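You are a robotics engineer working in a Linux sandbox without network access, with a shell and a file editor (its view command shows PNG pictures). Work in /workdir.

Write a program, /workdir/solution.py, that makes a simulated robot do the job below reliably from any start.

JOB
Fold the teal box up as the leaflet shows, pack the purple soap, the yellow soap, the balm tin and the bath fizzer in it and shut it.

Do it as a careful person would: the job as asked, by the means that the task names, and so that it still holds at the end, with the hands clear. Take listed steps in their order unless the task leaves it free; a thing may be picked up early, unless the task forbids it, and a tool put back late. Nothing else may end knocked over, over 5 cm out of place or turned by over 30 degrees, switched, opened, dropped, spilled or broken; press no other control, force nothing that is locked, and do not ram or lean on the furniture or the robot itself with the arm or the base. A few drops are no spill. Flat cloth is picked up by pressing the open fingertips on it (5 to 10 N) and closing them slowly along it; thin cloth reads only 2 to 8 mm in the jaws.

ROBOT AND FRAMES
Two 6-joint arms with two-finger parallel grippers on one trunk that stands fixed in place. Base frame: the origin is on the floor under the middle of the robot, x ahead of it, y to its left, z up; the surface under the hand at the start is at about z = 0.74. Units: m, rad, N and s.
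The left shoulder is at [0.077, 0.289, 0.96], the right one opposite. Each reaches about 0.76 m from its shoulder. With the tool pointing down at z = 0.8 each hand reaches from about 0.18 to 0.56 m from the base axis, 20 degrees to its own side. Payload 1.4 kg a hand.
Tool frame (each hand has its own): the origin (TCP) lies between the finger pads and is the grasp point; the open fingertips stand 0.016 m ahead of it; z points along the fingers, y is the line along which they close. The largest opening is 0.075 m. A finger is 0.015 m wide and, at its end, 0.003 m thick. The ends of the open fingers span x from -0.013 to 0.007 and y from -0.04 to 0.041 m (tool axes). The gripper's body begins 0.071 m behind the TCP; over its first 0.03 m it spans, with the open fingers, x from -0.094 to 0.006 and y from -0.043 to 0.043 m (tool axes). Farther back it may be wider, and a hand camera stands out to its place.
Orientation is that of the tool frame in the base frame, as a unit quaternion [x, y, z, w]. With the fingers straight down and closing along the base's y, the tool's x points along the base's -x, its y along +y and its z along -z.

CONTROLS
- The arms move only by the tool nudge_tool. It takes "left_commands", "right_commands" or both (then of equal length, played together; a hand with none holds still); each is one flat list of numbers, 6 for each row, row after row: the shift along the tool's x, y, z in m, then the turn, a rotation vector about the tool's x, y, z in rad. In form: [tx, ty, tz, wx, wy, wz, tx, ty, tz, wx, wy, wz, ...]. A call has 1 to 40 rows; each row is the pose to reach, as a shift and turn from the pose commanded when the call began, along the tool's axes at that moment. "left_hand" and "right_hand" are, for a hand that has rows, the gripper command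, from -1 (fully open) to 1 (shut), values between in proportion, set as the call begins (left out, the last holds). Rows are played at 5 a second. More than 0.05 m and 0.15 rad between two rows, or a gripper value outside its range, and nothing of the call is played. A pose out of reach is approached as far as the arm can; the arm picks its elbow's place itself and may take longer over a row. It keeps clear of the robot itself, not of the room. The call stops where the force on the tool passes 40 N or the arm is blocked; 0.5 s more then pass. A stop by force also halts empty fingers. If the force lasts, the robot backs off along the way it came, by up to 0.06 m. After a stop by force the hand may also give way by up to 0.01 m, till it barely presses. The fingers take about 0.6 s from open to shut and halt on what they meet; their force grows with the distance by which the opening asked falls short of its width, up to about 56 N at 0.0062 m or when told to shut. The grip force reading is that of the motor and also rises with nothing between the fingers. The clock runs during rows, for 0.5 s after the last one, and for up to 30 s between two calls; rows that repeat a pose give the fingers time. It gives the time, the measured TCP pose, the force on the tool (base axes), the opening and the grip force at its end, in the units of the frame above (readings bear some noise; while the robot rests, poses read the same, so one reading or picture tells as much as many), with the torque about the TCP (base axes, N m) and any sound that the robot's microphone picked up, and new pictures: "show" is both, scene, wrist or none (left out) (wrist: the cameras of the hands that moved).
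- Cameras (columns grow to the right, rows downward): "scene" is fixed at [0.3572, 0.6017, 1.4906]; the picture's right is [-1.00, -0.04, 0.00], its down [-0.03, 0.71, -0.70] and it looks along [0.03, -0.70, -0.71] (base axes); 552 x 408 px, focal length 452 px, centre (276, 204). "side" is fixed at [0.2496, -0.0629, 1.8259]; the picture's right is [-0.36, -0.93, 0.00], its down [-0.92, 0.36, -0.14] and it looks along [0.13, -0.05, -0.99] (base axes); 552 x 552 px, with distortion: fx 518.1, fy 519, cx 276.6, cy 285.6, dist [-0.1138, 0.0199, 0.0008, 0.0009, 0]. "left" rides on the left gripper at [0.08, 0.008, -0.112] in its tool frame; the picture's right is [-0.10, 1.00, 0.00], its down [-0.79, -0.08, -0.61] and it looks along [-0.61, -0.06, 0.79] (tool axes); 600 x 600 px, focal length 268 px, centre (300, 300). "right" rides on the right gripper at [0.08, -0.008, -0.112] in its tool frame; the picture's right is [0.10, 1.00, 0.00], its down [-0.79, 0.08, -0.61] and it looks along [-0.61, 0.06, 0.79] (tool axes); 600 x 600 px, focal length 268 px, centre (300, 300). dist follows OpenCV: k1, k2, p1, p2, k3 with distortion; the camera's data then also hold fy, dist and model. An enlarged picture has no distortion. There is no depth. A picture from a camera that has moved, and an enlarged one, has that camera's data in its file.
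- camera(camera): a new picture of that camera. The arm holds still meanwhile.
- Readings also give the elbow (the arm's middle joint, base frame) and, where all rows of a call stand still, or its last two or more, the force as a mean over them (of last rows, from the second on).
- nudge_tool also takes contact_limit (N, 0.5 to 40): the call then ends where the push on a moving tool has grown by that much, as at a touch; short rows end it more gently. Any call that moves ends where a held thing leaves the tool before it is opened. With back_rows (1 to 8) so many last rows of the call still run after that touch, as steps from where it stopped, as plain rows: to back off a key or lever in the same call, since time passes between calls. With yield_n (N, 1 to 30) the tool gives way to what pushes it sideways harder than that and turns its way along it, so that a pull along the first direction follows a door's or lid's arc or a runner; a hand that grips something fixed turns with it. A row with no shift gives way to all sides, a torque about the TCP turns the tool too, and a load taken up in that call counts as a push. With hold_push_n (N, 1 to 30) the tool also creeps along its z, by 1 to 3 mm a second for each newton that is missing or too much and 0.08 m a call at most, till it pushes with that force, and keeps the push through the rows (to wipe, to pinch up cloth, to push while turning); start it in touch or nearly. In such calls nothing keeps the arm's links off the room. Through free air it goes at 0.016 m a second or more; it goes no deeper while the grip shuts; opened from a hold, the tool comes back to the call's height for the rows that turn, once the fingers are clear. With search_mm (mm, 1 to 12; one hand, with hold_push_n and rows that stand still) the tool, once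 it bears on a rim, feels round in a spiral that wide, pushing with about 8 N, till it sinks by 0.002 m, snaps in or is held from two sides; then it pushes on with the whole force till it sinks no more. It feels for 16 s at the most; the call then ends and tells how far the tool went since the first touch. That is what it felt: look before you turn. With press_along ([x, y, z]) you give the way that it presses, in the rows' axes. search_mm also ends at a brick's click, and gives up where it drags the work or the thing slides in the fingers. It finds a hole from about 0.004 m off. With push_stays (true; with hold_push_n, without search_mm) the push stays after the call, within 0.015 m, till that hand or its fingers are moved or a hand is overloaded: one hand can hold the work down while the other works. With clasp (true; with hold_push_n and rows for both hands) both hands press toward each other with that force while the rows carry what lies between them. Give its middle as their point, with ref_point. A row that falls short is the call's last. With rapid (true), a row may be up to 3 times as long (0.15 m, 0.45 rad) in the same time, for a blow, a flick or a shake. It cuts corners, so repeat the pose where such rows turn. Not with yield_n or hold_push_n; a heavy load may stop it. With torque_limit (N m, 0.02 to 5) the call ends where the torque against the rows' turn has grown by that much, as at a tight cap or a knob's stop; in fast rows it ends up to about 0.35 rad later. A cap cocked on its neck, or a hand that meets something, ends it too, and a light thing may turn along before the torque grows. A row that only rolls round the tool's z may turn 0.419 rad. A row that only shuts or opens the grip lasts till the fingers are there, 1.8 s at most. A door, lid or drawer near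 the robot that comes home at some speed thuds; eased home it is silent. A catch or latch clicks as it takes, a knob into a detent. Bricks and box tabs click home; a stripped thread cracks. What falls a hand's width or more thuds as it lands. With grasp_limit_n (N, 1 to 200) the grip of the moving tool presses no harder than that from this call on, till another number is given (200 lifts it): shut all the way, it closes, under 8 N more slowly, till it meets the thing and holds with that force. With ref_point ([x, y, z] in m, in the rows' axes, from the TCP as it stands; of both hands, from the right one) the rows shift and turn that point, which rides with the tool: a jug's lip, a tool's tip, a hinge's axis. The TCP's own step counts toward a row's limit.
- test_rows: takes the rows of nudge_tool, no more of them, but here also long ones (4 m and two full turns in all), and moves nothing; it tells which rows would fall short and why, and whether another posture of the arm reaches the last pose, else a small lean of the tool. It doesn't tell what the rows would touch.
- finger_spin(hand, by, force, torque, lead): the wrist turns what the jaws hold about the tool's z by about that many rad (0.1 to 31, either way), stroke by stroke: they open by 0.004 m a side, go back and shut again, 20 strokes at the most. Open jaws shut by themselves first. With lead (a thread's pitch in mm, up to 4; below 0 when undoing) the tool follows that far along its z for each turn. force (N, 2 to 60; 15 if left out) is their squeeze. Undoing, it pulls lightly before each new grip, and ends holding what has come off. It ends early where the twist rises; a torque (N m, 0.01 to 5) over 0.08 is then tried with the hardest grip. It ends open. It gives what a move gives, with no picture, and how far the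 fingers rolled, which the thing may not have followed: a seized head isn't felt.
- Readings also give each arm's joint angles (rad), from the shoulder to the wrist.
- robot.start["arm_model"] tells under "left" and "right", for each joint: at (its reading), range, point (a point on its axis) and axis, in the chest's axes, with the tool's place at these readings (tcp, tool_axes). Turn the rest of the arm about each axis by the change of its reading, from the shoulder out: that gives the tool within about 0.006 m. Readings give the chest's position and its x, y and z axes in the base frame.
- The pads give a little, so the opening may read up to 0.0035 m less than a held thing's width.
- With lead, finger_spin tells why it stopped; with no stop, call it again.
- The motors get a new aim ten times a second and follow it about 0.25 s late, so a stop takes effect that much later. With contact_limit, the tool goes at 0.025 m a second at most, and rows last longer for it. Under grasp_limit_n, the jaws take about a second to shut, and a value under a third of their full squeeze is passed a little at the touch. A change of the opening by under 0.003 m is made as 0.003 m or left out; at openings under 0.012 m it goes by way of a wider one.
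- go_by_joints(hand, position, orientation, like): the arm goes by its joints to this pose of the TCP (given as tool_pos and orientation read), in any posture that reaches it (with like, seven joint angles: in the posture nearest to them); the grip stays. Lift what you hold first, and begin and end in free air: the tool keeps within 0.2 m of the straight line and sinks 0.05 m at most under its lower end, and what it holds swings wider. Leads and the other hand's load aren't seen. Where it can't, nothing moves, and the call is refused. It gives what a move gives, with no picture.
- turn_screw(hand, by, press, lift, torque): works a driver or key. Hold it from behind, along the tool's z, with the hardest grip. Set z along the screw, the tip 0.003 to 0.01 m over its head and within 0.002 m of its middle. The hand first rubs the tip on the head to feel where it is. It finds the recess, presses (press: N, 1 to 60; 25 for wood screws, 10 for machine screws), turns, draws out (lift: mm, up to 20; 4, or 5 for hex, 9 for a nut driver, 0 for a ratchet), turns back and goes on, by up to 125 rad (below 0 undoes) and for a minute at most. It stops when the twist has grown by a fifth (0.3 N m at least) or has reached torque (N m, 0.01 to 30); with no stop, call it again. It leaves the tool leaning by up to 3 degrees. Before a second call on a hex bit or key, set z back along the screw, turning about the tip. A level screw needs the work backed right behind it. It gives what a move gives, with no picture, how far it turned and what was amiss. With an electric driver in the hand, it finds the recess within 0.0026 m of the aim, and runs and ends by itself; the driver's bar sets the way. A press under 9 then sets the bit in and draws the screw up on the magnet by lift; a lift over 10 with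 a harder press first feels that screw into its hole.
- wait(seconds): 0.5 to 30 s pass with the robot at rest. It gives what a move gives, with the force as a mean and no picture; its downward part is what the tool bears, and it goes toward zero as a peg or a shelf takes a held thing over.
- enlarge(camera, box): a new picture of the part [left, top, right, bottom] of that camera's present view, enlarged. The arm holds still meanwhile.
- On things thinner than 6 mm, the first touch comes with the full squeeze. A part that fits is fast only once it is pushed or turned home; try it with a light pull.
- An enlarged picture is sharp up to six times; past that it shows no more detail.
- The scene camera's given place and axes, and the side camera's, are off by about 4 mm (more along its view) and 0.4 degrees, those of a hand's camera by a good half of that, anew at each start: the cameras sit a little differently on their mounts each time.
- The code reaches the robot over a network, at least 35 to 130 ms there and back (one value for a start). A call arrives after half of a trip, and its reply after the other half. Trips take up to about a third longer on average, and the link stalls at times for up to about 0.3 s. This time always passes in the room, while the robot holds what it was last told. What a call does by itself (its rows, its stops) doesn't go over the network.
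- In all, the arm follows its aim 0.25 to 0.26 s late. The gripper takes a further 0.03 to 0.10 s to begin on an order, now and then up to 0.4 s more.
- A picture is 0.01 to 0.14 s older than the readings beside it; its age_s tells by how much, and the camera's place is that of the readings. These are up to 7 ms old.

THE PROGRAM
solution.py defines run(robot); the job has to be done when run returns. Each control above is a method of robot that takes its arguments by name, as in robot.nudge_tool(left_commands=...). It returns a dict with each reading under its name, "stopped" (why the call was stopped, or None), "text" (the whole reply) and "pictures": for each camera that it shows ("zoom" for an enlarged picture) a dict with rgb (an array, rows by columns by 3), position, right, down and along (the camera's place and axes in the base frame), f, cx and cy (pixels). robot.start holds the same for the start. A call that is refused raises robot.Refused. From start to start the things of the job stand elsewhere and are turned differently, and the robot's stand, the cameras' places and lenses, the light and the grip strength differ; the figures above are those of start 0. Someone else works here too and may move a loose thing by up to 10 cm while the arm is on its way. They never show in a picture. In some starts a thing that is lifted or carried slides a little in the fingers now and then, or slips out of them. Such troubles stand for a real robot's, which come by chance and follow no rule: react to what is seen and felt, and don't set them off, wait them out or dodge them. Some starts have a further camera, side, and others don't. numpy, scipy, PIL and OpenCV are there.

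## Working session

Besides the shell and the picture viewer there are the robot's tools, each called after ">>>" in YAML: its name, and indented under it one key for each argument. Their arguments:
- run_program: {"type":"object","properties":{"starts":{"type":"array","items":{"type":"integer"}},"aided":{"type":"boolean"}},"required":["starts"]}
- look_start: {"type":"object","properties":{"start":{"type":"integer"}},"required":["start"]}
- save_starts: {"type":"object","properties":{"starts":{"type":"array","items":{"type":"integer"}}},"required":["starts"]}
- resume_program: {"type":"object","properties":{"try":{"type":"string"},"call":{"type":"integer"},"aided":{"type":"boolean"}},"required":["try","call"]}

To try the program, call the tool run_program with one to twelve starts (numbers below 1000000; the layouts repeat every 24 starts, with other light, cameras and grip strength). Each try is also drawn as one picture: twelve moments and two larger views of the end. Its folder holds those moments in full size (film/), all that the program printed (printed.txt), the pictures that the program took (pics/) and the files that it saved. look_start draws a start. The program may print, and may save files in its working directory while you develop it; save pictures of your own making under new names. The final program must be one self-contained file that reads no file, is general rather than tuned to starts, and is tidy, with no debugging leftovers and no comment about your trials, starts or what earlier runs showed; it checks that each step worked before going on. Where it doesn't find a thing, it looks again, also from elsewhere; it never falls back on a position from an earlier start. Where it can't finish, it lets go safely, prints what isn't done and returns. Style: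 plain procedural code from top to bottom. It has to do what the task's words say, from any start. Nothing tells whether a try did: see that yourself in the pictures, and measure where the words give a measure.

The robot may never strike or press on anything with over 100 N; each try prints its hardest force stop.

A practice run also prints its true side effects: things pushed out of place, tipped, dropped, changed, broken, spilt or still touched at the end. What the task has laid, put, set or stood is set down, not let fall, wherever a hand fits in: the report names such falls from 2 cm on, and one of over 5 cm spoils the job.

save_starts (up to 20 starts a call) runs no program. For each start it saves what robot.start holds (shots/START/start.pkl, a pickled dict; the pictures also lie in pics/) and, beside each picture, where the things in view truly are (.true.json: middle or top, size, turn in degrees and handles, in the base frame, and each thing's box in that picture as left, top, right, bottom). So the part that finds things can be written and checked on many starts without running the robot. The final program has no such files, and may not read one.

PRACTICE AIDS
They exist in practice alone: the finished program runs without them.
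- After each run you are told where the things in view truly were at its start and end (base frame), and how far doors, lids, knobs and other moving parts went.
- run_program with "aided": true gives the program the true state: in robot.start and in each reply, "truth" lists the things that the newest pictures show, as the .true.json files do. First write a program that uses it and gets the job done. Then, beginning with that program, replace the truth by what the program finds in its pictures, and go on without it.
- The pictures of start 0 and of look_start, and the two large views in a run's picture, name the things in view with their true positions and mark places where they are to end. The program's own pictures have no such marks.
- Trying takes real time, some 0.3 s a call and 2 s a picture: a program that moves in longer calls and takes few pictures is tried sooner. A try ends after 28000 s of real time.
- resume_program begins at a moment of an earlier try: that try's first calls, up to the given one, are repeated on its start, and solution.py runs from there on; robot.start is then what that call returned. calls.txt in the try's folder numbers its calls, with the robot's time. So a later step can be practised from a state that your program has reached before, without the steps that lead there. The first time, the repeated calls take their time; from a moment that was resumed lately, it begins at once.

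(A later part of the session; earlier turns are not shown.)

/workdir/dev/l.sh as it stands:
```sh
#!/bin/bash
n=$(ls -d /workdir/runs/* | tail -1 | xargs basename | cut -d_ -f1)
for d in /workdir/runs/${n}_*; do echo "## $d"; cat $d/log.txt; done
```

>>> resume_program:
  try: "163_start146"
  call: 390
  aided: true

```text
start 146: the program ran to its end; ended at 932 s after 211 calls; force stops 0; side effects: none; picture: runs/171_start146/film.png
truly, at the start (base frame, m): teal box middle [0.337, 0.037, 0.741], turned -92.0 degrees; purple soap middle [0.291, 0.367, 0.751], turned -171.0 degrees; teal box inside top [0.339, 0.037, 0.743], turned -92.0 degrees; yellow soap middle [0.244, -0.247, 0.751], turned -47.0 degrees; balm tin middle [0.493, 0.247, 0.75], turned -131.0 degrees; bath fizzer middle [0.365, -0.213, 0.752], turned -140.0 degrees; teal box left side middle [0.34, 0.15, 0.741], turned to 0.0 degrees (shut 90.0, open 0.0); teal box left front ear middle [0.24, 0.153, 0.741], turned to -0.0 degrees (shut 90.0, open 0.0); teal box left back ear middle [0.438, 0.147, 0.741], turned to 0.0 degrees (shut 90.0, open 0.0); teal box right front ear middle [0.234, -0.073, 0.741], turned to -0.0 degrees (shut 90.0, open 0.0); teal box right side middle [0.334, -0.076, 0.741], turned to 0.0 degrees (shut 90.0, open 0.0); teal box front wall middle [0.239, 0.04, 0.741], turned to -0.0 degrees (shut 90.0, open 0.0); teal box back wall middle [0.435, 0.034, 0.741], turned to -0.0 degrees (shut 90.0, open 0.0); teal box wall top middle [0.214, 0.041, 0.741], turned to -0.0 degrees (shut 90.0, open 0.0); teal box left lid wing middle [0.534, 0.135, 0.741], turned to 0.0 degrees (shut 90.0, open 0.0); teal box inner wall middle [0.19, 0.041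, 0.741], turned to 0.0 degrees (shut 90.0, open 0.0)
truly, at the end (base frame, m): teal box middle [0.416, -0.021, 0.741], turned 16.0 degrees; purple soap middle [0.442, 0.028, 0.754], turned -164.0 degrees; teal box inside top [0.415, -0.02, 0.743], turned 16.0 degrees; yellow soap middle [0.38, -0.05, 0.754], turned 16.0 degrees; balm tin middle [0.368, 0.004, 0.753], turned -107.0 degrees; bath fizzer middle [0.453, -0.031, 0.755], turned -138.0 degrees; teal box lid flap middle [0.349, 0.208, 0.864], turned to -8.6 degrees (shut 90.0, open 0.0); teal box left lid wing middle [0.269, 0.113, 0.812], turned to 0.1 degrees (shut 90.0, open 0.0); teal box lid middle [0.369, 0.14, 0.811], turned to 3.5 degrees (shut 90.0, open 0.0); teal box left side middle [0.328, -0.047, 0.763], turned to 89.1 degrees (shut 90.0, open 0.0); teal box left back ear middle [0.33, 0.033, 0.763], turned to 83.8 degrees (shut 90.0, open 0.0); teal box right lid wing middle [0.467, 0.171, 0.812], turned to 0.1 degrees (shut 90.0, open 0.0); teal box wall top middle [0.436, -0.092, 0.785], turned to 84.1 degrees (shut 90.0, open 0.0); teal box back wall middle [0.389, 0.069, 0.754], turned to 35.0 degrees (shut 90.0, open 0.0); teal box inner wall middle [0.435, -0.088, 0.764], turned to 94.9 degrees (shut 90.0, open 0.0); teal box front wall middle [0.437, -0.095, 0.763], turned to 89.3 degrees (shut 90.0, open 0.0)
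truly, parts that move: teal box left side turns from 90 (shut) to 0 (open) degrees: 0 at the start, 0 to 89.2 on the way, 89.1 at the end; teal box left front ear turns from 90 (shut) to 0 (open) degrees: -0 at the start, -0 to 90 on the way, 89.5 at the end; teal box left back ear turns from 90 (shut) to 0 (open) degrees: 0 at the start, 0 to 88.9 on the way, 83.8 at the end; teal box right front ear turns from 90 (shut) to 0 (open) degrees: -0 at the start, -0 to -0 on the way, -0 at the end; teal box right side turns from 90 (shut) to 0 (open) degrees: 0 at the start, 0 to 89.2 on the way, 89 at the end; teal box front wall turns from 90 (shut) to 0 (open) degrees: -0 at the start, -0 to 90.6 on the way, 89.3 at the end; teal box back wall turns from 90 (shut) to 0 (open) degrees: -0 at the start, -0 to 81.9 on the way, 35 at the end; teal box wall top turns from 90 (shut) to 0 (open) degrees: -0 at the start, -0 to 91.1 on the way, 84.1 at the end
```

```bash
cd /workdir; dev/l.sh | sed -E 's/ (fw|iw|wt|[lr][fb]e|[lr]s)=[-0-9.]+//g' | cut -c1-170 | tail -n +3
```

```text
589 found [ 0.3685 -0.0601  1.5977] {'tuck': -1}
597 squeezed tuck 0.065 14.8 [ 0.0368 -0.003 ]
598 rolled 0.06 11.0 tuck=44.5
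603 creased tuck=17.4
605 found [ 0.3684 -0.0693  1.5986] {'tuck': 17}
606 found [ 0.3682 -0.0698  1.598 ] {'tuck': 18, 'back': 0}
614 under [0.1985 0.0093] [0.4 0.1 1.2]
616 gripped 0.002
620 lifted 0.002 bw=47.4 lid=11.4 tuck=3.3 lw=? rw=? [-0.4  2.9  6.7]
633 found [ 0.3695 -0.066   1.5981] {'back': 21}
633 back bw=17.4 lid=4.1 tuck=17.1 [[0.368, -0.067, 0.741], 2.0, 0]
635 found [ 0.3695 -0.0661  1.5981] {'back': 21}
648 up bw=81.9 lid=12.2 tuck=-8.6 lw=0.1 rw=0.1 box=[0.369, -0.076, 0.741] [-0.0062  0.0876] [ 0.3 -1.2  0.2]
657 found [ 0.3696 -0.0733  1.5879] {'back': 39}
657 stood bw=37.3 lid=4.6 tuck=-8.6 [[0.369, -0.075, 0.741], 1.0, 0]
657 == checkpoint back call 444
659 found [ 0.369  -0.0731  1.59  ] {'back': 39, 'left wing': 7}
666 gripped 0.009
669 held [ 0.4143 -0.0172  1.8719] 38.666
669 held bw=36.5 tuck=-8.6 [[0.416, -0.021, 0.741], 17.0, 0]
681 gripped 0.0 bw=? lid=4.4 tuck=-8.6 lw=0.1 rw=?
709 rolled 0.0 bw=? lid=4.4 tuck=-8.6 lw=0.1 rw=? [-0.  -0.2 -0. ] [-0.2 -0.1 -0. ]
722 found [ 0.4162 -0.0211  1.8606] {'back': 38, 'left wing': 3}
722 wing bw=36.5 lid=4.4 tuck=-8.6 [[0.416, -0.021, 0.741], 17.0, 0]
722 !!FAILED fold_wing ['left'] the left wing does not stay in
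728 found [ 0.4159 -0.0213  1.8591] {'back': 38, 'left wing': 3}
736 gripped 0.009
739 held [ 0.4164 -0.0163  1.8702] 37.177
739 held bw=35.8 tuck=-8.6 [[0.418, -0.019, 0.741], 17.0, 0]
751 gripped 0.0 bw=35.8 lid=4.0 tuck=? lw=0.1 rw=?
779 rolled 0.0 bw=? lid=4.0 tuck=-8.6 lw=0.1 rw=? [ 0.1 -0.3 -0.5] [-0.2  0.1 -0.5]
792 found [ 0.4175 -0.0189  1.8577] {'back': 37, 'left wing': 5}
792 wing bw=35.8 lid=4.0 tuck=-8.6 [[0.418, -0.019, 0.741], 17.0, 0]
792 !!FAILED fold_wing ['left'] the left wing does not stay in
799 found [ 0.4176 -0.0198  1.8562] {'back': 37, 'left wing': 4}
806 gripped 0.009
810 held [ 0.416  -0.0173  1.8664] 36.471
810 held bw=35.4 tuck=-8.6 [[0.417, -0.02, 0.741], 17.0, 0]
822 gripped 0.0 bw=35.4 lid=3.8 tuck=? lw=0.1 rw=?
850 rolled 0.0 bw=? lid=3.7 tuck=-8.6 lw=0.1 rw=? [ 0.1 -0.   0.2] [-0.2  0.2 -0.2]
862 found [ 0.4168 -0.0195  1.8535] {'back': 37, 'left wing': 5}
862 wing bw=35.4 lid=3.7 tuck=-8.6 [[0.417, -0.02, 0.741], 16.0, 0]
862 !!FAILED fold_wing ['left'] the left wing does not stay in
869 found [ 0.4172 -0.0191  1.855 ] {'back': 37, 'left wing': 6}
876 gripped 0.009
880 held [ 0.4144 -0.0176  1.8619] 36.333
880 held bw=35.1 tuck=-8.6 [[0.416, -0.021, 0.741], 16.0, 0]
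891 gripped 0.0 bw=35.1 lid=3.7 tuck=? lw=0.1 rw=?
919 rolled 0.0 bw=? lid=3.7 tuck=-8.6 lw=0.1 rw=? [ 0.  -0.2 -0.2] [-0.2  0.  -0.1]
932 found [ 0.4155 -0.0208  1.8495] {'back': 36, 'left wing': 6}
932 wing bw=35.0 lid=3.5 tuck=-8.6 [[0.416, -0.021, 0.741], 16.0, 0]
932 !!FAILED fold_wing ['left'] the left wing does not stay in
932 Traceback (most recent call last):
  File "solution.py", line 1872, in run
    try: main(robot)
         ~~~~^^^^^^^
  File "solution.py", line 1935, in main
    AUTO(robot); shut_lid(); ALL('end'); LOG('DONE')
                 ~~~~~~~~^^
  File "solution.py", line 1804, in shut_lid
    persist(fold_wing, side)
    ~~~~~~~^^^^^^^^^^^^^^^^^
  File "solution.py", line 766, in persist
    return step(*args)
  File "solution.py", line 1635, in fold_wing
    raise Failed(f'the {name} does not stay in')
<run_path>.Failed: the left wing does not stay in
```

```bash
cd /workdir && wc -l src/*.py && cat src/f_lid.py
```

```text
  289 src/a_arm.py
  334 src/b_see.py
   92 src/bb_things.py
  246 src/c_box.py
  323 src/d_fold.py
  201 src/e_carry.py
  281 src/f_lid.py
   56 src/g_run.py
 1822 total


# ---------------------------------------------------------------- the back wall

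def behind(lean, place, force=(0, 0)):
    """The left hand's aim at the back crease of the turned box."""
    return at_hinge('left', hinge('back'), 180, lean, place, 0, force)


def lift_edge():
    """Bend the lid's far edge off the table, just enough for a finger to get under it."""
    place_box(TURNED_PLACE + [0.008, 0, 0], 0.016, 'tuck', about=0.2)
    if S.folds['tuck'] < 10:
        crease('tuck', 0.035, 0, 180)
        find_box('tuck')
    if S.folds['tuck'] < 7:
        raise Failed('the edge of the lid does not come up')


def crease_back():
    """Lift the lid by its far edge to break the back wall's crease. A pull keeps the lid's own crease straight."""
    place_box(TURNED_PLACE, 0.025, 'tuck', 'back')
    if S.folds['back'] > 12:
        return
    if S.failures and S.folds['back'] < 3:
        lift_edge()
    hold, gap = spot(0.066, 0.012, TURNED @ Rx(10) @ Rz(-12) @ DOWN), 0.02

    def under(y, z, force=(0, 0)):
        return at_hinge('left', hinge('back'), 180, 55, (y, z), gap / 2 + 0.003, force)

    def swung(angle, pull=0):
        return behind(np.interp(angle, [5, 55], [55, 28]), polar(0.197, angle), polar(pull, angle + 14))

    move({'left': under(0.235, 0.08), 'right': pin('right', hold, 0.06)}, {'left': gap, 'right': SHUT}, by_joints=True)
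    move({'left': [under(0.235, 0.012), under(0.234, 0), under(0.232, 0, (0, -1.5))],
          'right': [pin('right', hold, 0.012), pin('right', hold), pin('right', hold, 0, 24)]}, step=0.015)
    move({'left': [under(0.215, 0, (-1.5, -1)), under(0.202, 0.008, (-1.5, 0.5))]}, step=0.01, linger=1)
    LOG('under', in_hinge('left', hinge('back'), gap / 2 + 0.003), felt('left').round(1))
    move({'left': swung(5)}, {'left': SHUT}, linger=4, grasp_limit_n=28)
    LOG('gripped', jaws('left'))
    if jaws('left') < 0.001:
        raise Failed('the edge of the lid is not between the fingers')
    move({'left': [swung(angle, pull) for angle, pull in ((10, 3), (18, 8), (30, 10), (42, 10), (55, 7))]}, step=0.012)
    LOG('lifted', jaws('left'), TRUE('right', *LID), felt('left').round(1))
    pause(2.5)
    move({'left': [swung(45, 2), swung(30), swung(20)]}, step=0.02)
    move({'right': [pin('right', hold), pin('right', hold, 0.07)]}, step=0.015)
    withdraw(0.034)
    S.folds.update(back=20, lid=0, tuck=15)
    find_box('back')
    ALL('back')
    if S.folds['back'] < 12:
        raise Failed('the back wall could not be creased')


def withdraw(gap):
    """Open the left hand this far and draw it back off the card."""
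    move({}, {'left': gap}, linger=2, grasp_limit_n=200)
    move({'left': aimed('left') @ pose(np.eye(3), [0, 0, -0.05])})


def get_under_lid():
    """Put the left hand under the lid that leans back, and the right hand down as a stop in front of the box."""
    move({'left': behind(45, (0.24, 0.15)), 'right': front(35, (0.008, 0.07))}, {h: SHUT for h in HANDS}, by_joints=True)
    move({'left': [behind(60, place) for place in ((0.24, 0.03), (0.2, 0.012), (0.16, 0.015))],
          'right': [front(35, (0.008, 0.012)), front(35, (0.008, 0)), front(35, (0.008, 0), force=(0, -20))]}, step=0.02)


def push_lid_up():
    move({'left': [behind(lean, (y, z), (-n, 0)) for lean, y, z, n in (
        (60, 0.125, 0.05, 0), (60, 0.09, 0.075, 0.5), (58, 0.05, 0.087, 1), (52, 0.02, 0.088, 1.2),
        (45, -0.005, 0.086, 1.5))]}, step=0.013)


def leave_front():
    move({'right': [front(35, (0.008, 0.002)), front(25, (0.035, 0.02)), front(15, (0.035, 0.07))]}, step=0.02)


def fold_back():
    """Stand the back wall up with the lid on it. It springs back about half way."""
    place_box(TURNED_PLACE, 0.03, 'back')
    get_under_lid()
    push_lid_up()
    pause(3)
    LOG('up', TRUE('left', *LID, 'box'), in_hinge('left', hinge('back')), felt('left').round(1))
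    move({'left': [behind(55, place) for place in ((0.05, 0.08), (0.11, 0.06), (0.22, 0.1), (0.22, 0.2))]}, step=0.025)
    leave_front()
    S.folds.update(back=44, lid=0)
    find_box('back')
    ALL('stood')
    if S.folds['back'] < 33:
        raise Failed('the back wall does not stay up')


# ---------------------------------------------------------------- the lid's wings and its tuck

# For each wing: where the box has to lie and how far up the lid has to be for the left wrist to roll all the way.
WING_WORK = {'left': (TURNED_PLACE + [0.048, 0.04, 0.28], 75), 'right': (TURNED_PLACE + [0, 0.03, 0.52], 65)}


def hold_box(goal, flap):
    """With the right hand, bring the box to the goal by its front wall and hold it down there."""
    wall = ('right', 'front', 0.03, 180, -2)
    find_box('back', flap)
    tow_box(goal, 30, *wall)
    move({'right': pressing('right', on_wall(*wall), [0, 0, -6])})
    if not locate(take_views(), ['back']):
        raise Failed('the box was lost from sight')
    LOG('held', S.place, S.folds['back'])
    ALL('held')


def with_lid_at(angle):
    """The motion that swings the lid about the back crease, from where it rests to this angle."""
    return hinge('back') @ pose(Rx(angle - S.folds['back']), 0) @ np.linalg.inv(hinge('back'))


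def fold_wing(side):
    """Grip a wing at its upper corner, lift the lid by it and roll it nearly flat on the lid, so that it stays square."""
    name, (place, up) = side + ' wing', WING_WORK[side]
    hold_box(place, name)
    F, rest, start = hinge(name, SIGN[side] * 0.234), S.folds['back'], max(0, S.folds[name])
    along_crease = np.c_[[0, -1, 0], [0, 0, SIGN[side]], [-SIGN[side], 0, 0]]

    def on_wing(angle, lid=up, clear=0.0):
        R = (with_lid_at(up) @ F)[:3, :3] @ Rx(max(angle, 22)) @ along_crease
        return pose(R, apply(with_lid_at(lid) @ F, [0, *polar(0.027, angle)]) - R @ (TIP + [0, 0, clear]))

    move({'left': on_wing(start, rest, 0.05)}, {'left': 0.034}, by_joints=True)
    move({'left': on_wing(start, rest)}, step=0.02)
    if start > 40:  # it would slide out of the open fingers
        move({}, {'left': SHUT}, linger=4, grasp_limit_n=8)
    start = max(start, 22)
    move({'left': [on_wing(start, lid) for lid in np.linspace(rest, up, 4)[1:]]}, step=0.02)
    settle({'left': on_wing(start)})
    move({}, {'left': SHUT}, linger=3, grasp_limit_n=200)
    LOG('gripped', jaws('left'), TRUE('right', *LID))
    move({'left': [on_wing(angle) for angle in np.linspace(start, 160, 12)]}, step=0.03)
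    pause(20)
    held = jaws('left') > 0.001
    LOG('rolled', jaws('left'), TRUE('right', *LID), felt('left').round(1), np.degrees(rotvec(aimed('left')[:3, :3].T @ where('left')[:3, :3])).round(1))
    move({'left': [on_wing(angle) for angle in (145, 128, 110, 92)] + [on_wing(92, up - 14)]}, step=0.03)
    withdraw(0.018)
    let_go('right')
    S.folds[name] = 90
    find_box('back', name)
    ALL('wing')
    if not held or S.folds[name] < 78:
        raise Failed(f'the {name} does not stay in')


def fold_tuck():
    """Grip the tuck and fold it only so far that it keeps some spring, which later holds the lid shut."""
    hold_box(TURNED_PLACE, 'tuck')
    F, rest, start = hinge('tuck'), S.folds['back'], S.folds['tuck']

    def on_tuck(angle, lid=rest, radius=0.013):
        M = at_hinge('left', with_lid_at(lid) @ F, 180, 90 - angle, polar(radius, angle))
        return M @ pose(Ry(-15), TIP - Ry(-15) @ TIP)

    move({'left': on_tuck(start, radius=0.06)}, {'left': 0.04}, by_joints=True)
    move({'left': on_tuck(start)}, step=0.02)
    move({}, {'left': SHUT}, linger=3, grasp_limit_n=200)
    move({'left': [on_tuck(*angles) for angles in np.linspace((start, rest), (104, 30), 7)]}, step=0.03)
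    pause(3)
    held = jaws('left') > 0.001
    LOG('bent', jaws('left'), TRUE('right', *LID), felt('left').round(1))
    move({'left': [on_tuck(*angles) for angles in np.linspace((104, 30), (52, rest - 3), 4)]}, step=0.03)
    withdraw(0.034)
    let_go('right')
    S.folds['tuck'] = 52
    find_box('back', 'tuck')
    ALL('tuck')
    if not held or S.folds['tuck'] < 35:
        raise Failed('the tuck does not stay in')


# ---------------------------------------------------------------- shutting the lid

TUCK_GAP = 0.034  # the right hand's opening while it works on the lid


def push_lid_over():
    """Lift the lid that leans back, and the back wall with it, and push on until the lid's crease gives."""
    push_lid_up()
    push_along('left', [behind(lean, (y, z)) for lean, y, z in (
        (40, -0.018, 0.082), (36, -0.028, 0.078), (36, -0.038, 0.075), (36, -0.046, 0.072))], 8)
    move({'left': behind(36, (in_hinge('left', hinge('back'))[0] - 0.002, 0.069), (-0.5, -2))}, step=0.01)


def push_back_wall():
    """Under a lid that is creased already, push on the wall itself; else the wings would come down on the ears."""
    move({'left': [behind(lean, (y, z), (-n, 0)) for lean, y, z, n in (
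        (60, 0.06, 0.02, 0), (50, 0.025, 0.031, 0.5), (45, 0.008, 0.037, 1.5), (40, 0, 0.038, 3))]}, step=0.013, linger=1)
    move({'left': [behind(36, (-0.004, 0.05), (-2.5, 0)), behind(36, (-0.012, 0.052), (-1, -2))]}, step=0.008, linger=1)


def raise_lid():
    """Stand the back wall up again and lean the lid over the box."""
    get_under_lid()
    if S.folds['back'] + S.folds['lid'] > 70:
        push_back_wall()
    else:
        push_lid_over()
    leave_front()
    move({'right': front(15, (0.04, 0.13))}, {'right': TUCK_GAP})
    S.folds.update(back=90, lid=55, tuck=50)
    look('right', 'lid')
    LOG('raised', S.place, S.folds['lid'], TRUE('left', *LID), in_hinge('left', hinge('back')), felt('left').round(1))
    if not 25 < S.folds['lid'] < 75:
        raise Failed('the lid does not lean over the box')


def tuck_in():
    """With the left hand as a stop behind the box, lead the tuck in behind the inner wall."""
    def on_tuck(tilt, slope, clear=0.0, force=0.0):
        """The outer fingertip on the tuck, the lid `tilt` degrees above level and the tuck `slope` degrees below."""
        corner = [-0.153, 0.044 + clear] + polar(0.143, tilt)
        lean = np.degrees(np.arcsin((polar(0.023, tilt + slope)[1] + HALF) / (TUCK_GAP + 0.002))) - tilt + 9
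        return front(lean, corner + polar(0.023, -slope) + polar(HALF, 90 - slope), TUCK_GAP / 2, (-force, 0))

    move({'right': [on_tuck(32, 22, 0.06), on_tuck(46, 8, 0.02), on_tuck(46, 8, 0.004)]}, step=0.02)
    move({'right': [on_tuck(40, 16), on_tuck(33, 27), on_tuck(26, 42, 0, 0.5)]}, step=0.01)
    TELL_LID('taken')
    move({'left': [behind(30, (0, 0.075)), behind(20, (0.025, 0.055)), behind(10, (0.02, 0.012)), behind(8, (0.006, 0.008))]},
         step=0.015)
    settle({'left': behind(8, (0.006, 0.008))})
    move({'left': [behind(8, (0.006, 0)), behind(8, (0.006, 0), (0, -20))]}, step=0.012)
    for tilt, slope in ((25, 52), (25, 66), (23, 80), (20, 88), (17, 92), (14, 94)):
        push_along('right', [on_tuck(tilt, slope, 0, 1)], 5.5, 0.008)
        TELL_LID((tilt, slope))
        if np.linalg.norm(felt('right')[:2]) > 8:
            raise Failed('the tuck does not give')
    gap = TUCK_GAP + 0.006
    move({'right': [front(lean, (y, 0.051), gap / 2, (-n, -1)) for lean, y, n in ((26, -0.017, 3), (16, -0.012, 1.5), (6, -0.006, 0))]},
         {'right': gap}, step=0.01, linger=1)
    TELL_LID('handed')
    press_lid()
    move({'left': [behind(8, (0.009, 0.002)), behind(8, (0.03, 0.03)), behind(15, (0.09, 0.1))]}, step=0.015)


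def on_lid(height):
    """The right hand's inner fingertip over the lid's front edge."""
    return leading(jaws('right'), 12, (-0.026, height))


def press_lid():
    """Press the lid's front edge down, and keep it there while its creases settle. Tells whether it went all the way."""
    move({'right': on_lid(0.051)}, step=0.008)
    push_along('right', [on_lid(z) for z in (0.047, 0.045, 0.043, 0.043)], 10, 0.005)
    TELL_LID('down')
    down = np.linalg.norm(felt('right')) < 8
    pause(8)
    move({'right': on_lid(0.11)}, step=0.015)
    return down


def measure_lid():
    """Tell from above whether the lid lies back, stands or is down. Gives the angle by which it is open."""
    views = views_from(DOWN, (0.30, 0.2, 0.95))
    states = [{**S.folds, 'back': back, 'lid': lid, 'tuck': tuck} for back, lid, tuck in
              ((28, 0, 50), (42, 2, 50), (50, 28, 50), (52, 49, 55), (89, 78, 94), (89, 91, 90))]
    S.folds = max(states, key=lambda folds: cover(views, folds))
    LOG('state', [round(cover(views, f)) for f in states])
    find_box(*(['lid'] if S.folds['back'] > 80 else ['back', 'lid']))
    ALL('lid')
    return 180 - S.folds['back'] - S.folds['lid']


def shut_box():
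    if measure_lid() > 30:
        place_box(TURNED_PLACE, 0.03, 'back', 'lid')
        raise_lid()
        tuck_in()
        if measure_lid() > 30:
            raise Failed('the lid springs open')
    move({'left': aside('left')}, {'right': 0.05}, by_joints=True)
    move({'right': on_lid(0.13)}, by_joints=True)
    if not press_lid() or measure_lid() > 5:
        raise Failed('the lid does not stay shut')
```

```bash
cd /workdir && cat src/a_arm.py src/g_run.py
```

```text
"""Fold the teal mailer box as its leaflet shows, pack the four things in it and shut it."""
from itertools import product
from types import SimpleNamespace

import cv2
import numpy as np
from scipy.spatial.transform import Rotation

S = SimpleNamespace()  # what is known of the robot, the box and the things to pack
HANDS = ('left', 'right')
SIGN = {'left': 1, 'right': -1}
OTHER = {'left': 'right', 'right': 'left'}
TABLE = 0.74


class Failed(Exception):
    """A step could not be done."""


# ---------------------------------------------------------------- poses

def pose(R, p):
    M = np.eye(4)
    M[:3, :3], M[:3, 3] = R, p
    return M


def turn(v):
    return Rotation.from_rotvec(v).as_matrix()


def rotvec(R):
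    return Rotation.from_matrix(R).as_rotvec()


def Rx(deg):
    return turn([np.radians(deg), 0, 0])


def Ry(deg):
    return turn([0, np.radians(deg), 0])


def Rz(deg):
    return turn([0, 0, np.radians(deg)])


def apply(M, p):
    return np.asarray(p, float) @ M[:3, :3].T + M[:3, 3]


def between(A, B, t):
    R = A[:3, :3] @ turn(t * rotvec(A[:3, :3].T @ B[:3, :3]))
    return pose(R, A[:3, 3] + t * (B[:3, 3] - A[:3, 3]))


def shifted(M, d):
    return pose(M[:3, :3], M[:3, 3] + d)


def cos_sin(deg):
    return np.cos(np.radians(deg)), np.sin(np.radians(deg))


def polar(radius, deg):
    return radius * np.array(cos_sin(deg))


DOWN = np.diag([-1.0, 1.0, -1.0])
TIP = np.array([0.0, 0.0, 0.016])  # between the fingertips, in the tool frame


# ---------------------------------------------------------------- arms

UPPER, FORE, BEND, WRIST = 0.264, 0.25224, 0.24017, 0.074
FLANGE = np.array([0.044, 0.0, 0.1663])
JOINT_LOW = np.array([-2.57, -1.52, BEND + 0.15, -1.52, 0.05, -2.045])
JOINT_HIGH = np.array([3.0, 2.04, 3.04, 1.52, 3.09, 2.045])
STIFFNESS = np.array([75.0, 75.0, 75.0, 11.0, 11.0, 10.0])  # N m / rad
DRAG = np.radians([0.33, 0.70, 0.62, 0.45, 0.38, 0.52])  # how far friction leaves a joint behind its aim
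PLAY = np.radians([0.18, 0.05, 0.0, 0.08, 0.08, 0.09])  # how far a link stays behind its motor


def fk(h, q):
    s = SIGN[h]
    A = turn([0, 0, -s * q[0]])
    angles = np.array([q[1], q[1] + q[2] - BEND, q[1] + q[2] + q[3]])
    links = np.array([UPPER, FORE, WRIST])
    R = A @ turn([0, angles[2], 0]) @ turn([-s * (q[4] - np.pi / 2), 0, 0]) @ turn([0, 0, -s * q[5]])
    return pose(R, A @ [0.02 + links @ np.sin(angles), 0, links @ np.cos(angles)] + [0.06, 0.3 * s, 0.96] + R @ FLANGE)


def ik(h, M):
    s = SIGN[h]
    p = apply(M, -FLANGE) - [0.06, 0.3 * s, 0.96]
    yaw = np.arctan2(p[1], p[0])
    R = turn([0, 0, -yaw]) @ M[:3, :3]
    pitch = np.arctan2(R[0, 2], R[2, 2]) % (2 * np.pi)
    lean = np.arcsin(np.clip(R[1, 2], -1, 1))
    u, w = np.hypot(p[0], p[1]) - 0.02 - WRIST * np.sin(pitch), p[2] - WRIST * np.cos(pitch)
    elbow = np.arccos(np.clip((u * u + w * w - UPPER ** 2 - FORE ** 2) / (2 * UPPER * FORE), -1, 1))
    shoulder = np.arctan2(u, w) - np.arctan2(FORE * np.sin(elbow), UPPER + FORE * np.cos(elbow))
    x = (turn([0, pitch, 0]) @ turn([-lean, 0, 0])).T @ R[:, 0]
    return np.array([-s * yaw, shoulder, elbow + BEND, pitch - shoulder - elbow - BEND,
                     np.pi / 2 + s * lean, -s * np.arctan2(x[1], x[0])])


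def reach_margin(h, M):
    """Degrees left to the nearest joint limit or to the stretched arm."""
    q = ik(h, M)
    return np.degrees(min((q - JOINT_LOW).min(), (JOINT_HIGH - q).min()))


def jacobian(h, q, point):
    here = apply(fk(h, q), point)
    return np.array([(apply(fk(h, q + d), point) - here) / 1e-5 for d in 1e-5 * np.eye(6)]).T


def reading(h):
    return pose(Rotation.from_quat(S.reply[h + '_orientation']).as_matrix(), S.reply[h + '_tool_pos'])


def link_joints(h):
    return ik(h, reading(h)) - PLAY * S.way[h]


# The joints' errors turn the hand, but hardly move the TCP while the arm stands straight ahead.
AHEAD = {h: jacobian(h, ik(h, pose(DOWN, [0.35, 0.3 * s, 0.9])), [0, 0, 0]) for h, s in SIGN.items()}


def base_shift(h, calibration):
    return calibration[6:9] - AHEAD[h] @ calibration[:6]


def true_pose(h, q, calibration):
    return shifted(fk(h, q + calibration[:6]), base_shift(h, calibration))


def where(h):
    return true_pose(h, link_joints(h), S.calibration[h])


def joints_for(h, M):
    return ik(h, shifted(M, -base_shift(h, S.calibration[h]))) - S.calibration[h][:6]


def aimed(h):
    return true_pose(h, S.aim[h], S.calibration[h])


def pressing(h, M, force, point=TIP):
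    """The pose to aim at so that the soft arm, held up at M, presses with this force."""
    q = ik(h, M)
    return fk(h, q + jacobian(h, q, point).T @ np.clip(force, -S.hardest, S.hardest) / STIFFNESS)


def felt(h, point=TIP):
    """The force that the hand exerts, from how far the joints are from their aim."""
    q = link_joints(h)
    weight = 1 / np.array([0.5, 1, 1, 0.12, 0.12, 0.1])
    torque = STIFFNESS * (S.aim[h] - q)
    return np.linalg.lstsq(jacobian(h, q, point).T * weight[:, None], torque * weight, rcond=None)[0]


def take_stock(h):
    """Take the arm's commanded pose to be the measured one."""
    S.command[h] = reading(h)
    S.aim[h] = ik(h, S.command[h])
    S.way[h] = np.zeros(6)


def begin(robot):
    S.robot, S.reply = robot, robot.start
    S.clicks, S.failures, S.hardest = 0, 0, 27
    S.things, S.on_edge, S.tried = {}, {}, []
    S.command, S.aim, S.way = {}, {}, {}
    S.calibration = {h: np.zeros(15) for h in HANDS}
    for h in HANDS:
        take_stock(h)


def order(control, **arguments):
    """Call one of the robot's controls, keep its readings and count the clicks that it heard."""
    try:
        S.reply = control(**arguments)
    except S.robot.Refused as refusal:
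        raise Failed(f'a move was refused: {refusal}') from None
    S.clicks += S.reply['text'].count('click')


def row_count(A, B, step):
    d = np.linalg.inv(A) @ B
    return max(1, int(np.ceil(max(np.linalg.norm(d[:3, 3]), 0.33 * np.linalg.norm(rotvec(d[:3, :3]))) / step - 1e-6)))


def as_rows(h, poses):
    steps = [np.linalg.inv(S.command[h]) @ M for M in poses]
    return {h + '_commands': [float(x) for M in steps for x in (*M[:3, 3], *rotvec(M[:3, :3]))]}


def reachable(h, path):
    """Ask the robot whether a hand can go through these poses by its joints."""
    q = [S.aim[h]] + [joints_for(h, M) for M in path]
    poses = [fk(h, row) for a, b in zip(q, q[1:]) for row in np.linspace(a, b, 5)[1:]]
    return 'fall short' not in S.robot.test_rows(**as_rows(h, poses))['text']


def play_rows(rows, gap, options):
    """Play rows of joint angles, leading each joint by its friction."""
    commands = [{h: S.command[h] for h in rows}]
    for row in zip(*rows.values()):
        last, goal = commands[-1], {}
        for h, q in zip(rows, row):
            S.way[h] = np.clip(S.way[h] + np.clip(3 * (q - S.aim[h]) / DRAG, -1, 1), -1, 1)
            S.aim[h] = q
            goal[h] = fk(h, np.clip(q + S.way[h] * (DRAG + PLAY), JOINT_LOW, JOINT_HIGH))
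        count = max(row_count(last[h], goal[h], 0.047) for h in rows)
        commands += [{h: between(last[h], goal[h], (i + 1) / count) for h in rows} for i in range(count)]
    for first in range(1, len(commands), 40):
        call = {h + '_hand': float(np.clip(1 - 2 * gap[h] / 0.075, -1, 1)) for h in gap}
        for h in rows:
            call.update(as_rows(h, [row[h] for row in commands[first:first + 40]]))
        order(S.robot.nudge_tool, **call, **options)
        S.command.update(commands[first:first + 40][-1])
        if S.reply['stopped'] or 'out of reach' in S.reply['text']:
            for h in HANDS if S.reply['stopped'] else rows:  # a stop resets the resting hand's command too
                take_stock(h)
            if 'force' in str(S.reply['stopped']):
                S.hardest = 22
            raise Failed('a move was cut short')


def move(paths, gap=None, step=0.033, by_joints=False, linger=0, **options):
    """Take the hands through their poses together, at `step` metres a row; `gap` sets the jaws."""
    gap = gap or {}
    paths = {h: p if isinstance(p, list) else [p] for h, p in paths.items()}
    paths.update({h: [aimed(h)] for h in gap if h not in paths})
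    rows = {h: [] for h in paths}
    last = {h: aimed(h) for h in paths}
    for i in range(max(len(p) for p in paths.values())):
        goal = {h: p[min(i, len(p) - 1)] for h, p in paths.items()}
        count = max(row_count(last[h], goal[h], step) for h in paths)
        for h in paths:
            a, b = joints_for(h, last[h]), joints_for(h, goal[h])
            for t in np.arange(1, count + 1) / count:
                rows[h].append(a + t * (b - a) if by_joints else joints_for(h, between(last[h], goal[h], t)))
        last = goal
    play_rows({h: r + r[-1:] * linger for h, r in rows.items()}, gap, options)


def settle(goals, within=0.0015):
    """Bring hands that are in free air right to their poses."""
    for _ in range(2):
        off = [h for h, M in goals.items() if np.linalg.norm(apply(where(h), TIP) - apply(M, TIP)) > within]
        if not off:
            return
        rows = {}
        for h in off:
            error = joints_for(h, goals[h]) - link_joints(h)
            rows[h] = [S.aim[h] + np.where(error * S.way[h] > 0, error, 0.5 * error)] * 2
        play_rows(rows, {}, {})


def push_along(h, path, most, step=0.012):
    """Take a hand through its poses one by one, each time leading it by the resistance that it feels."""
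    for M in path:
        force = felt(h)
        move({h: pressing(h, M, force * min(1, most / (np.linalg.norm(force) + 1e-6)))}, step=step)


def relax(*hands):
    """Stop pushing: aim at where the hands are."""
    move({h: where(h) for h in hands}, step=0.012)


def regain(h):
    """After a move was cut short, give the hand a commanded pose that is known again."""
    M = fk(h, S.aim[h])
    order(S.robot.go_by_joints, hand=h, position=M[:3, 3].tolist(),
          orientation=Rotation.from_matrix(M[:3, :3]).as_quat().tolist())
    S.command[h], S.way[h] = M, np.zeros(6)


def pause(seconds):
    order(S.robot.wait, seconds=seconds)


def jaws(h):
    return S.reply[h + '_grip_width']


# ---------------------------------------------------------------- the job

def clear_table():
    """Move the things aside and the blank to where both hands see it well, and calibrate anew there."""
    persist(find_blank, 0)
    for name in sorted(THINGS, key=lambda n: -abs(S.things.get(n, [0, 1])[1])):
        persist(park, name, tries=8)
    CHECK('cleared')
    persist(place_box, FLAT_PLACE, 0.02)
    persist(find_blank, 0.06)
    CHECK('placed')


def fold_tray():
    for step in (crease_side, fold_side, fold_ears):
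        for h in HANDS:
            persist(step, h, tries=6)
        CHECK(step.__name__)
    for step in (crease_front, crease_top, lock_front):
        persist(step)
        CHECK(step.__name__)


def pack_things():
    for name in THINGS:
        persist(pack, name, tries=8)
    S.things = {}
    CHECK('packed')


def shut_lid():
    for step in (lift_edge, crease_back, fold_back):
        persist(step, tries=6)
    CHECK('back')
    for side in HANDS:
        persist(fold_wing, side)
    CHECK('wings')
    persist(fold_tuck)
    CHECK('flaps')
    persist(shut_box)


def run(robot):
    begin(robot)
    stages = {'making room': clear_table, 'folding the box up': fold_tray, 'packing the things': pack_things,
              'shutting the box': shut_lid}
    for done, stage in enumerate(stages.values()):
        try:
            stage()
        except Failed as failure:
            back_off()
            print(f'Stopped because {failure}. Not done: {", ".join(list(stages)[done:])}.')
            return
    print('The box is folded, packed and shut.')
```

```bash
cd /workdir && cat src/c_box.py && cat dev/m.sh dev/l.sh dev/full.sh dev/ed.py && ls dev
```

```text
# ---------------------------------------------------------------- looking round and backing off

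OPEN, SHUT = 0.075, 0.0


def own_side(h, M):
    """A pose given for the left hand, mirrored if the hand is the right one."""
    flip = np.diag([1.0, SIGN[h], 1.0, 1.0])
    return flip @ M @ flip


def home(h):
    return own_side(h, pose(DOWN, [0.30, 0.14, 0.95]))


def aside(h):
    return own_side(h, pose(DOWN, [0.30, 0.25, 0.95]))


def go_home():
    move({h: home(h) for h in HANDS}, {h: OPEN for h in HANDS}, by_joints=True, grasp_limit_n=200)


def rise(hands, height):
    """Lift the fingertips straight up to a height above the table."""
    move({h: shifted(aimed(h), [0, 0, max(0.0, TABLE + height - apply(aimed(h), TIP)[2])]) for h in hands})


def back_off():
    """Let go of whatever is held and take both hands up and home."""
    for _ in range(3):
        try:
            relax(*HANDS)
            move({}, {h: min(OPEN, jaws(h) + 0.014) for h in HANDS}, linger=2, grasp_limit_n=200)
            rise(HANDS, 0.1)
            go_home()
            for h in HANDS:
                regain(h)
            return
        except Failed:
            pass


def persist(step, *args, tries=4):
    """Do a step; where it fails, back off and try again."""
    for failures in range(tries):
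        S.failures = failures
        try:
            return step(*args)
        except Failed as failure:
            LOG('!!FAILED', step.__name__, [a for a in args if isinstance(a, str)], failure)
            if failures == tries - 1:
                raise
            back_off()


def views_from(R, place, middle=0.0):
    """Pictures from both hands, the left one at this pose and the right one opposite, about the line y = `middle`."""
    move({h: shifted(own_side(h, pose(R, place)), [0, middle, 0]) for h in HANDS}, {h: OPEN for h in HANDS},
         by_joints=True, linger=1)
    return take_views()


def find_blank(middle):
    """Look at the flat box in postures like those of the work, calibrate on it and note the things in view."""
    S.balance = {}
    views = [view for R, place in (
        (DOWN, (0.30, 0.14, 0.95)), (DOWN, (0.27, 0.13, 0.86)), (DOWN, (0.42, 0.13, 0.86)),
        (Rz(-90) @ DOWN, (0.38, 0.16, 0.86)), (Rx(-40) @ Rz(-90) @ DOWN, (0.40, 0.15, 0.86)),
        (Rx(-45) @ DOWN, (0.36, 0.15, 0.84)), (Ry(-30) @ DOWN, (0.38, 0.13, 0.93)),
        (Rz(25) @ DOWN, (0.31, 0.14, 0.88))) for view in views_from(R, place, middle)]
    if not any(calibrate(views, yaw) for yaw in (0, np.pi)):
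        raise Failed('the flat box was not found')
    S.things.update(spot_things(views))


def find_box(*hinges):
    """Measure the box and these hinges from above, and from elsewhere if it isn't seen there."""
    for R, place in ((DOWN, (0.30, 0.14, 0.95)), (Rz(-50) @ DOWN, (0.33, 0.22, 0.95)),
                     (Ry(-25) @ DOWN, (0.34, 0.18, 0.97))):
        if locate(views_from(R, place), hinges):
            LOG('found', S.place, {k: round(S.folds[k]) for k in hinges})
            return
    raise Failed('the box was not found')


def look(h, *hinges):
    """Measure the box from where a hand hovers, and make sure that it still lies where the hand expects it."""
    place = S.place
    if not locate(take_views([h]), hinges):
        raise Failed('the box was lost from sight')
    if np.linalg.norm((S.place - place) * [1, 1, 0.15]) > 0.025:
        raise Failed('the box has been moved')


# ---------------------------------------------------------------- hands on the box

def spot(x, y, R):
    """A place on the flat card for the shut fingertips, with the hand's orientation, in the box frame."""
    return pose(R, [x, y, HALF + 0.0015] - R @ TIP)


def pin(h, place, height=0.0, force=0.0):
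    """The aim for a hand above such a place, or pressing on it."""
    return pressing(h, shifted(box_frame() @ place, [0, 0, height]), [0, 0, -force])


def hinge(name, along=0.0):
    """A crease's frame: x along it, y toward the flat flap's edge, z out of the inner face of its parent."""
    p = PANELS[name]
    axes = np.c_[p.axis, np.cross([0, 0, 1], p.axis), [0, 0, 1]]
    return panel_poses(S.place, S.folds)[p.parent] @ pose(axes, p.point + along * p.axis)


def at_hinge(h, F, camera, lean, place, outward=0.0, force=(0, 0)):
    """The aim for a hand that closes across the crease F, leans outward and has its camera toward `camera` degrees.

    The point this far outward from between the fingertips is put at `place`, (y, z) in F, and presses with `force`."""
    flip = 1 if F[:2, 0] @ cos_sin(camera) < 0 else -1
    R = Rx(-lean) @ Rz(90 - 90 * flip) @ DOWN
    point = TIP + [0, flip * outward, 0]
    return pressing(h, F @ pose(R, [0, *place] - R @ point), F[:3, :3] @ [0, *force], point)


def in_hinge(h, F, outward=0.0):
    """Where the point this far outward from between the fingertips is, as (y, z) in F."""
    M = np.linalg.inv(F) @ where(h)
    return apply(M, TIP + [0, np.sign(M[1, 1]) * outward, 0])[1:]


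def on_wall(h, name, along, camera, lean, radius=0.019):
    """The fingers round a flap that stands up, their tips this far from its crease."""
    above_things = 0.007 * (name == 'front')
    return at_hinge(h, hinge(name, along), camera, lean, polar(radius + above_things, S.folds[name]))


def grip_wall(force, h, *wall):
    """Come down round such a flap and grip it."""
    move({h: on_wall(h, *wall, 0.08)}, {h: 0.034}, by_joints=True)
    move({h: on_wall(h, *wall)}, step=0.02)
    move({}, {h: SHUT}, linger=4, grasp_limit_n=force)
    LOG('gripped', jaws(h))
    if not 0.001 < jaws(h) < 0.014:
        raise Failed('the card is not between the fingers')


def let_go(h):
    move({}, {h: 0.034}, linger=1, grasp_limit_n=200)
    rise([h], 0.085)


# ---------------------------------------------------------------- placing the box

FLAT_PLACE = np.array([0.38, 0.078, 0.0])  # the front toward the robot
TURNED_PLACE = np.array([0.367, -0.055, np.pi / 2])  # the front to the right, the lid to the left
PIVOT = np.array([0.38, 0.11])  # where there is room to turn the blank round
TURNED = Rz(-90)  # from the base's axes to those of the turned box
CAMERA, BODY = np.array([0.1, 0.0, -0.112]), np.array([-0.094, 0.0, -0.09])  # the hand's outermost points


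def body_margin(M):
    """Millimetres to spare between a hand at this pose and the robot's trunk."""
    return 1000 * (apply(M, [CAMERA, BODY])[:, 0].min() - 0.17)


def next_place(goal):
    """Where the next stroke takes the flat blank. For a long turn it goes to the pivot first and is turned there."""
    yaw = S.place[2]
    if abs(goal[2] - yaw) < 1:
        return goal
    if np.linalg.norm(apply(box_frame(), [0.04, 0, 0])[:2] - PIVOT) < 0.05:
        yaw += 0.8 * np.sign(goal[2] - yaw)
    return np.array([*(PIVOT - polar(0.04, np.degrees(yaw))), yaw])


def slide_blank(goal):
    """Press on the flat blank with both hands, far apart, and slide it. They go past the goal, because they slip."""
    start, beyond = S.place, np.array([0.018, 0.018, 0.13])
    end = goal + np.clip(0.45 * (goal - start), -beyond, beyond)
    midway = (start + end)[2] / 2
    across = turn([0, 0, -midway]) @ [0, 0.12 + 0.035 * np.sin(midway) ** 2, 0]

    def on_blank(h, x, place, height):
        R = turn([0, 0, place[2] - midway]) @ own_side(h, pose(Rx(-15) @ Rz(-30) @ DOWN, 0))[:3, :3]
        return pose(R, apply(box_frame(place), [x, 0, HALF + 0.001 + height] + SIGN[h] * across) - R @ TIP)

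    def ease(x):
        poses = [(h, on_blank(h, x, place, z)) for h in HANDS for place in (start, end) for z in (0, 0.06)]
        return min(min(reach_margin(h, M), body_margin(M), 20) for h, M in poses)

    def aim(h, place, height, force=0, drag=0):
        return pressing(h, on_blank(h, hub, place, height), drag * np.clip(felt(h), -4, 4) * [1, 1, 0] - [0, 0, force])

    hub = max((0.02, 0.05, -0.01, 0.08, -0.04, 0.19), key=ease)
    LOG('slide', start, goal, hub, ease(hub))
    move({h: aim(h, start, 0.06) for h in HANDS}, {h: SHUT for h in HANDS}, by_joints=True)
    move({h: [aim(h, start, 0.01), aim(h, start, 0), aim(h, start, 0, 5)] for h in HANDS}, step=0.012)
    for t in (0.15, 0.35, 0.55, 0.78, 1, 1):
        move({h: aim(h, start + (end - start) * [t * t, t, t], 0, 5, 1) for h in HANDS}, step=0.012)
    move({h: [aim(h, end, 0.002), aim(h, end, 0.06)] for h in HANDS})
    S.place = goal


def shifts_to(goal):
    """The motions that take the box ever farther along the way to the goal."""
    return [box_frame(S.place + t * (goal - S.place)) @ np.linalg.inv(box_frame()) for t in np.linspace(0, 1, 7)]


def tow_box(goal, force, h, *wall):
    """Grip a wall with this force and bring the box to the goal."""
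    path = [T @ on_wall(h, *wall) for T in shifts_to(goal)]
    move({OTHER[h]: aside(OTHER[h])}, by_joints=True)
    grip_wall(force, h, *wall)
    move({h: path}, step=0.02, linger=1)
    push_along(h, path[-1:], 2)
    S.place = goal


def drag_box(goal, walls):
    """Take the box by the handiest of these walls and drag it."""
    def ease(h, M):
        return min(reach_margin(h, M), reach_margin(h, shifted(M, [0, 0, 0.06])), body_margin(M), 60 + 500 * SIGN[h] * M[1, 3])

    grips = [(h, name, 0, np.degrees(S.place[2]) + camera, lean) for h in HANDS for name in walls
             for camera in ((90, 270) if name == 'front' else (0, 180)) for lean in (0, -8)]
    best = max(grips, key=lambda g: min(ease(g[0], T @ on_wall(*g)) for T in shifts_to(goal)))
    LOG('drag', best)
    tow_box(goal, 15, *best)
    let_go(best[0])


def place_box(goal, slack, *hinges, about=0.0):
    """Measure the box and these hinges; bring it to the goal if it is off by more than the slack at x = `about`."""
    for allowed in [slack / (1 + S.failures) if S.failures > 1 else slack] + [slack] * 8:
        find_box(*hinges)
        off = apply(box_frame() - box_frame(goal), [about, 0, 0]) + [0, 0, 0.15 * (S.place - goal)[2]]
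        if np.linalg.norm(off) < allowed:
            return
        walls = [name for name in ('left side', 'right side') if S.folds[name] > 45]
        if walls:
            drag_box(goal, ['front'] if S.folds['inner'] > 80 else walls)
        else:
            slide_blank(next_place(goal))
    raise Failed('the box could not be brought into reach')
#!/bin/bash
# m.sh  (main on stdin)
cat > /workdir/dev/main.py; cat /workdir/src/*.py /workdir/dev/harness.py /workdir/dev/main.py > /workdir/solution.py; python3 -m py_compile /workdir/solution.py && python3 -m pyflakes /workdir/solution.py 2>/dev/null | grep undefined
#!/bin/bash
n=$(ls -d /workdir/runs/* | tail -1 | xargs basename | cut -d_ -f1)
for d in /workdir/runs/${n}_*; do echo "## $d"; cat $d/log.txt; done
#!/bin/bash
/workdir/dev/m.sh <<'EOT'
def main(robot):
    START(robot)
    _run_stages()
def _run_stages():
    clear_table(); fold_tray(); pack_things(); shut_lid(); ALL('end'); LOG('DONE')
EOT
true
def sub(f,a,b):
    p='/workdir/src/'+f; s=open(p).read(); assert s.count(a)==1,(f,a[:60],s.count(a)); open(p,'w').write(s.replace(a,b))
def cut(f,a,b,new):
    p='/workdir/src/'+f; s=open(p).read(); i=s.index(a); j=s.index(b,i) if b else len(s); open(p,'w').write(s[:i]+new+s[j:])
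b.sh
cal.pkl
cal1.py
cal2.py
cal3.py
campos.py
d_fold_iron.bak
dry.py
dryall.py
e.sh
e1.py
e10.py
e2.py
e3.py
e4.py
e5.py
e6.py
e7.py
e8.py
e9.py
ed.py
f.sh
final.py
final_v1.py
final_v5.py
final_v7.py
flakes.py
full.sh
g.sh
geo.py
harness.py
l.sh
layouts.py
leaf.pkl
leaf.py
lib0.py
lk.py
m.sh
main.py
mc.py
pic2call.py
replay.py
s.sh
sheet.py
src_v1
src_v2
src_v3
src_v4
src_v5
src_v6
src_v7
t1.py
t10.py
t2.py
t3.py
t4.py
t5.py
t6.py
t7.py
t8.py
t9.py
vis0.py
vt.py
w1.py
w2.py
w3.py
w4.py
x.sh
```

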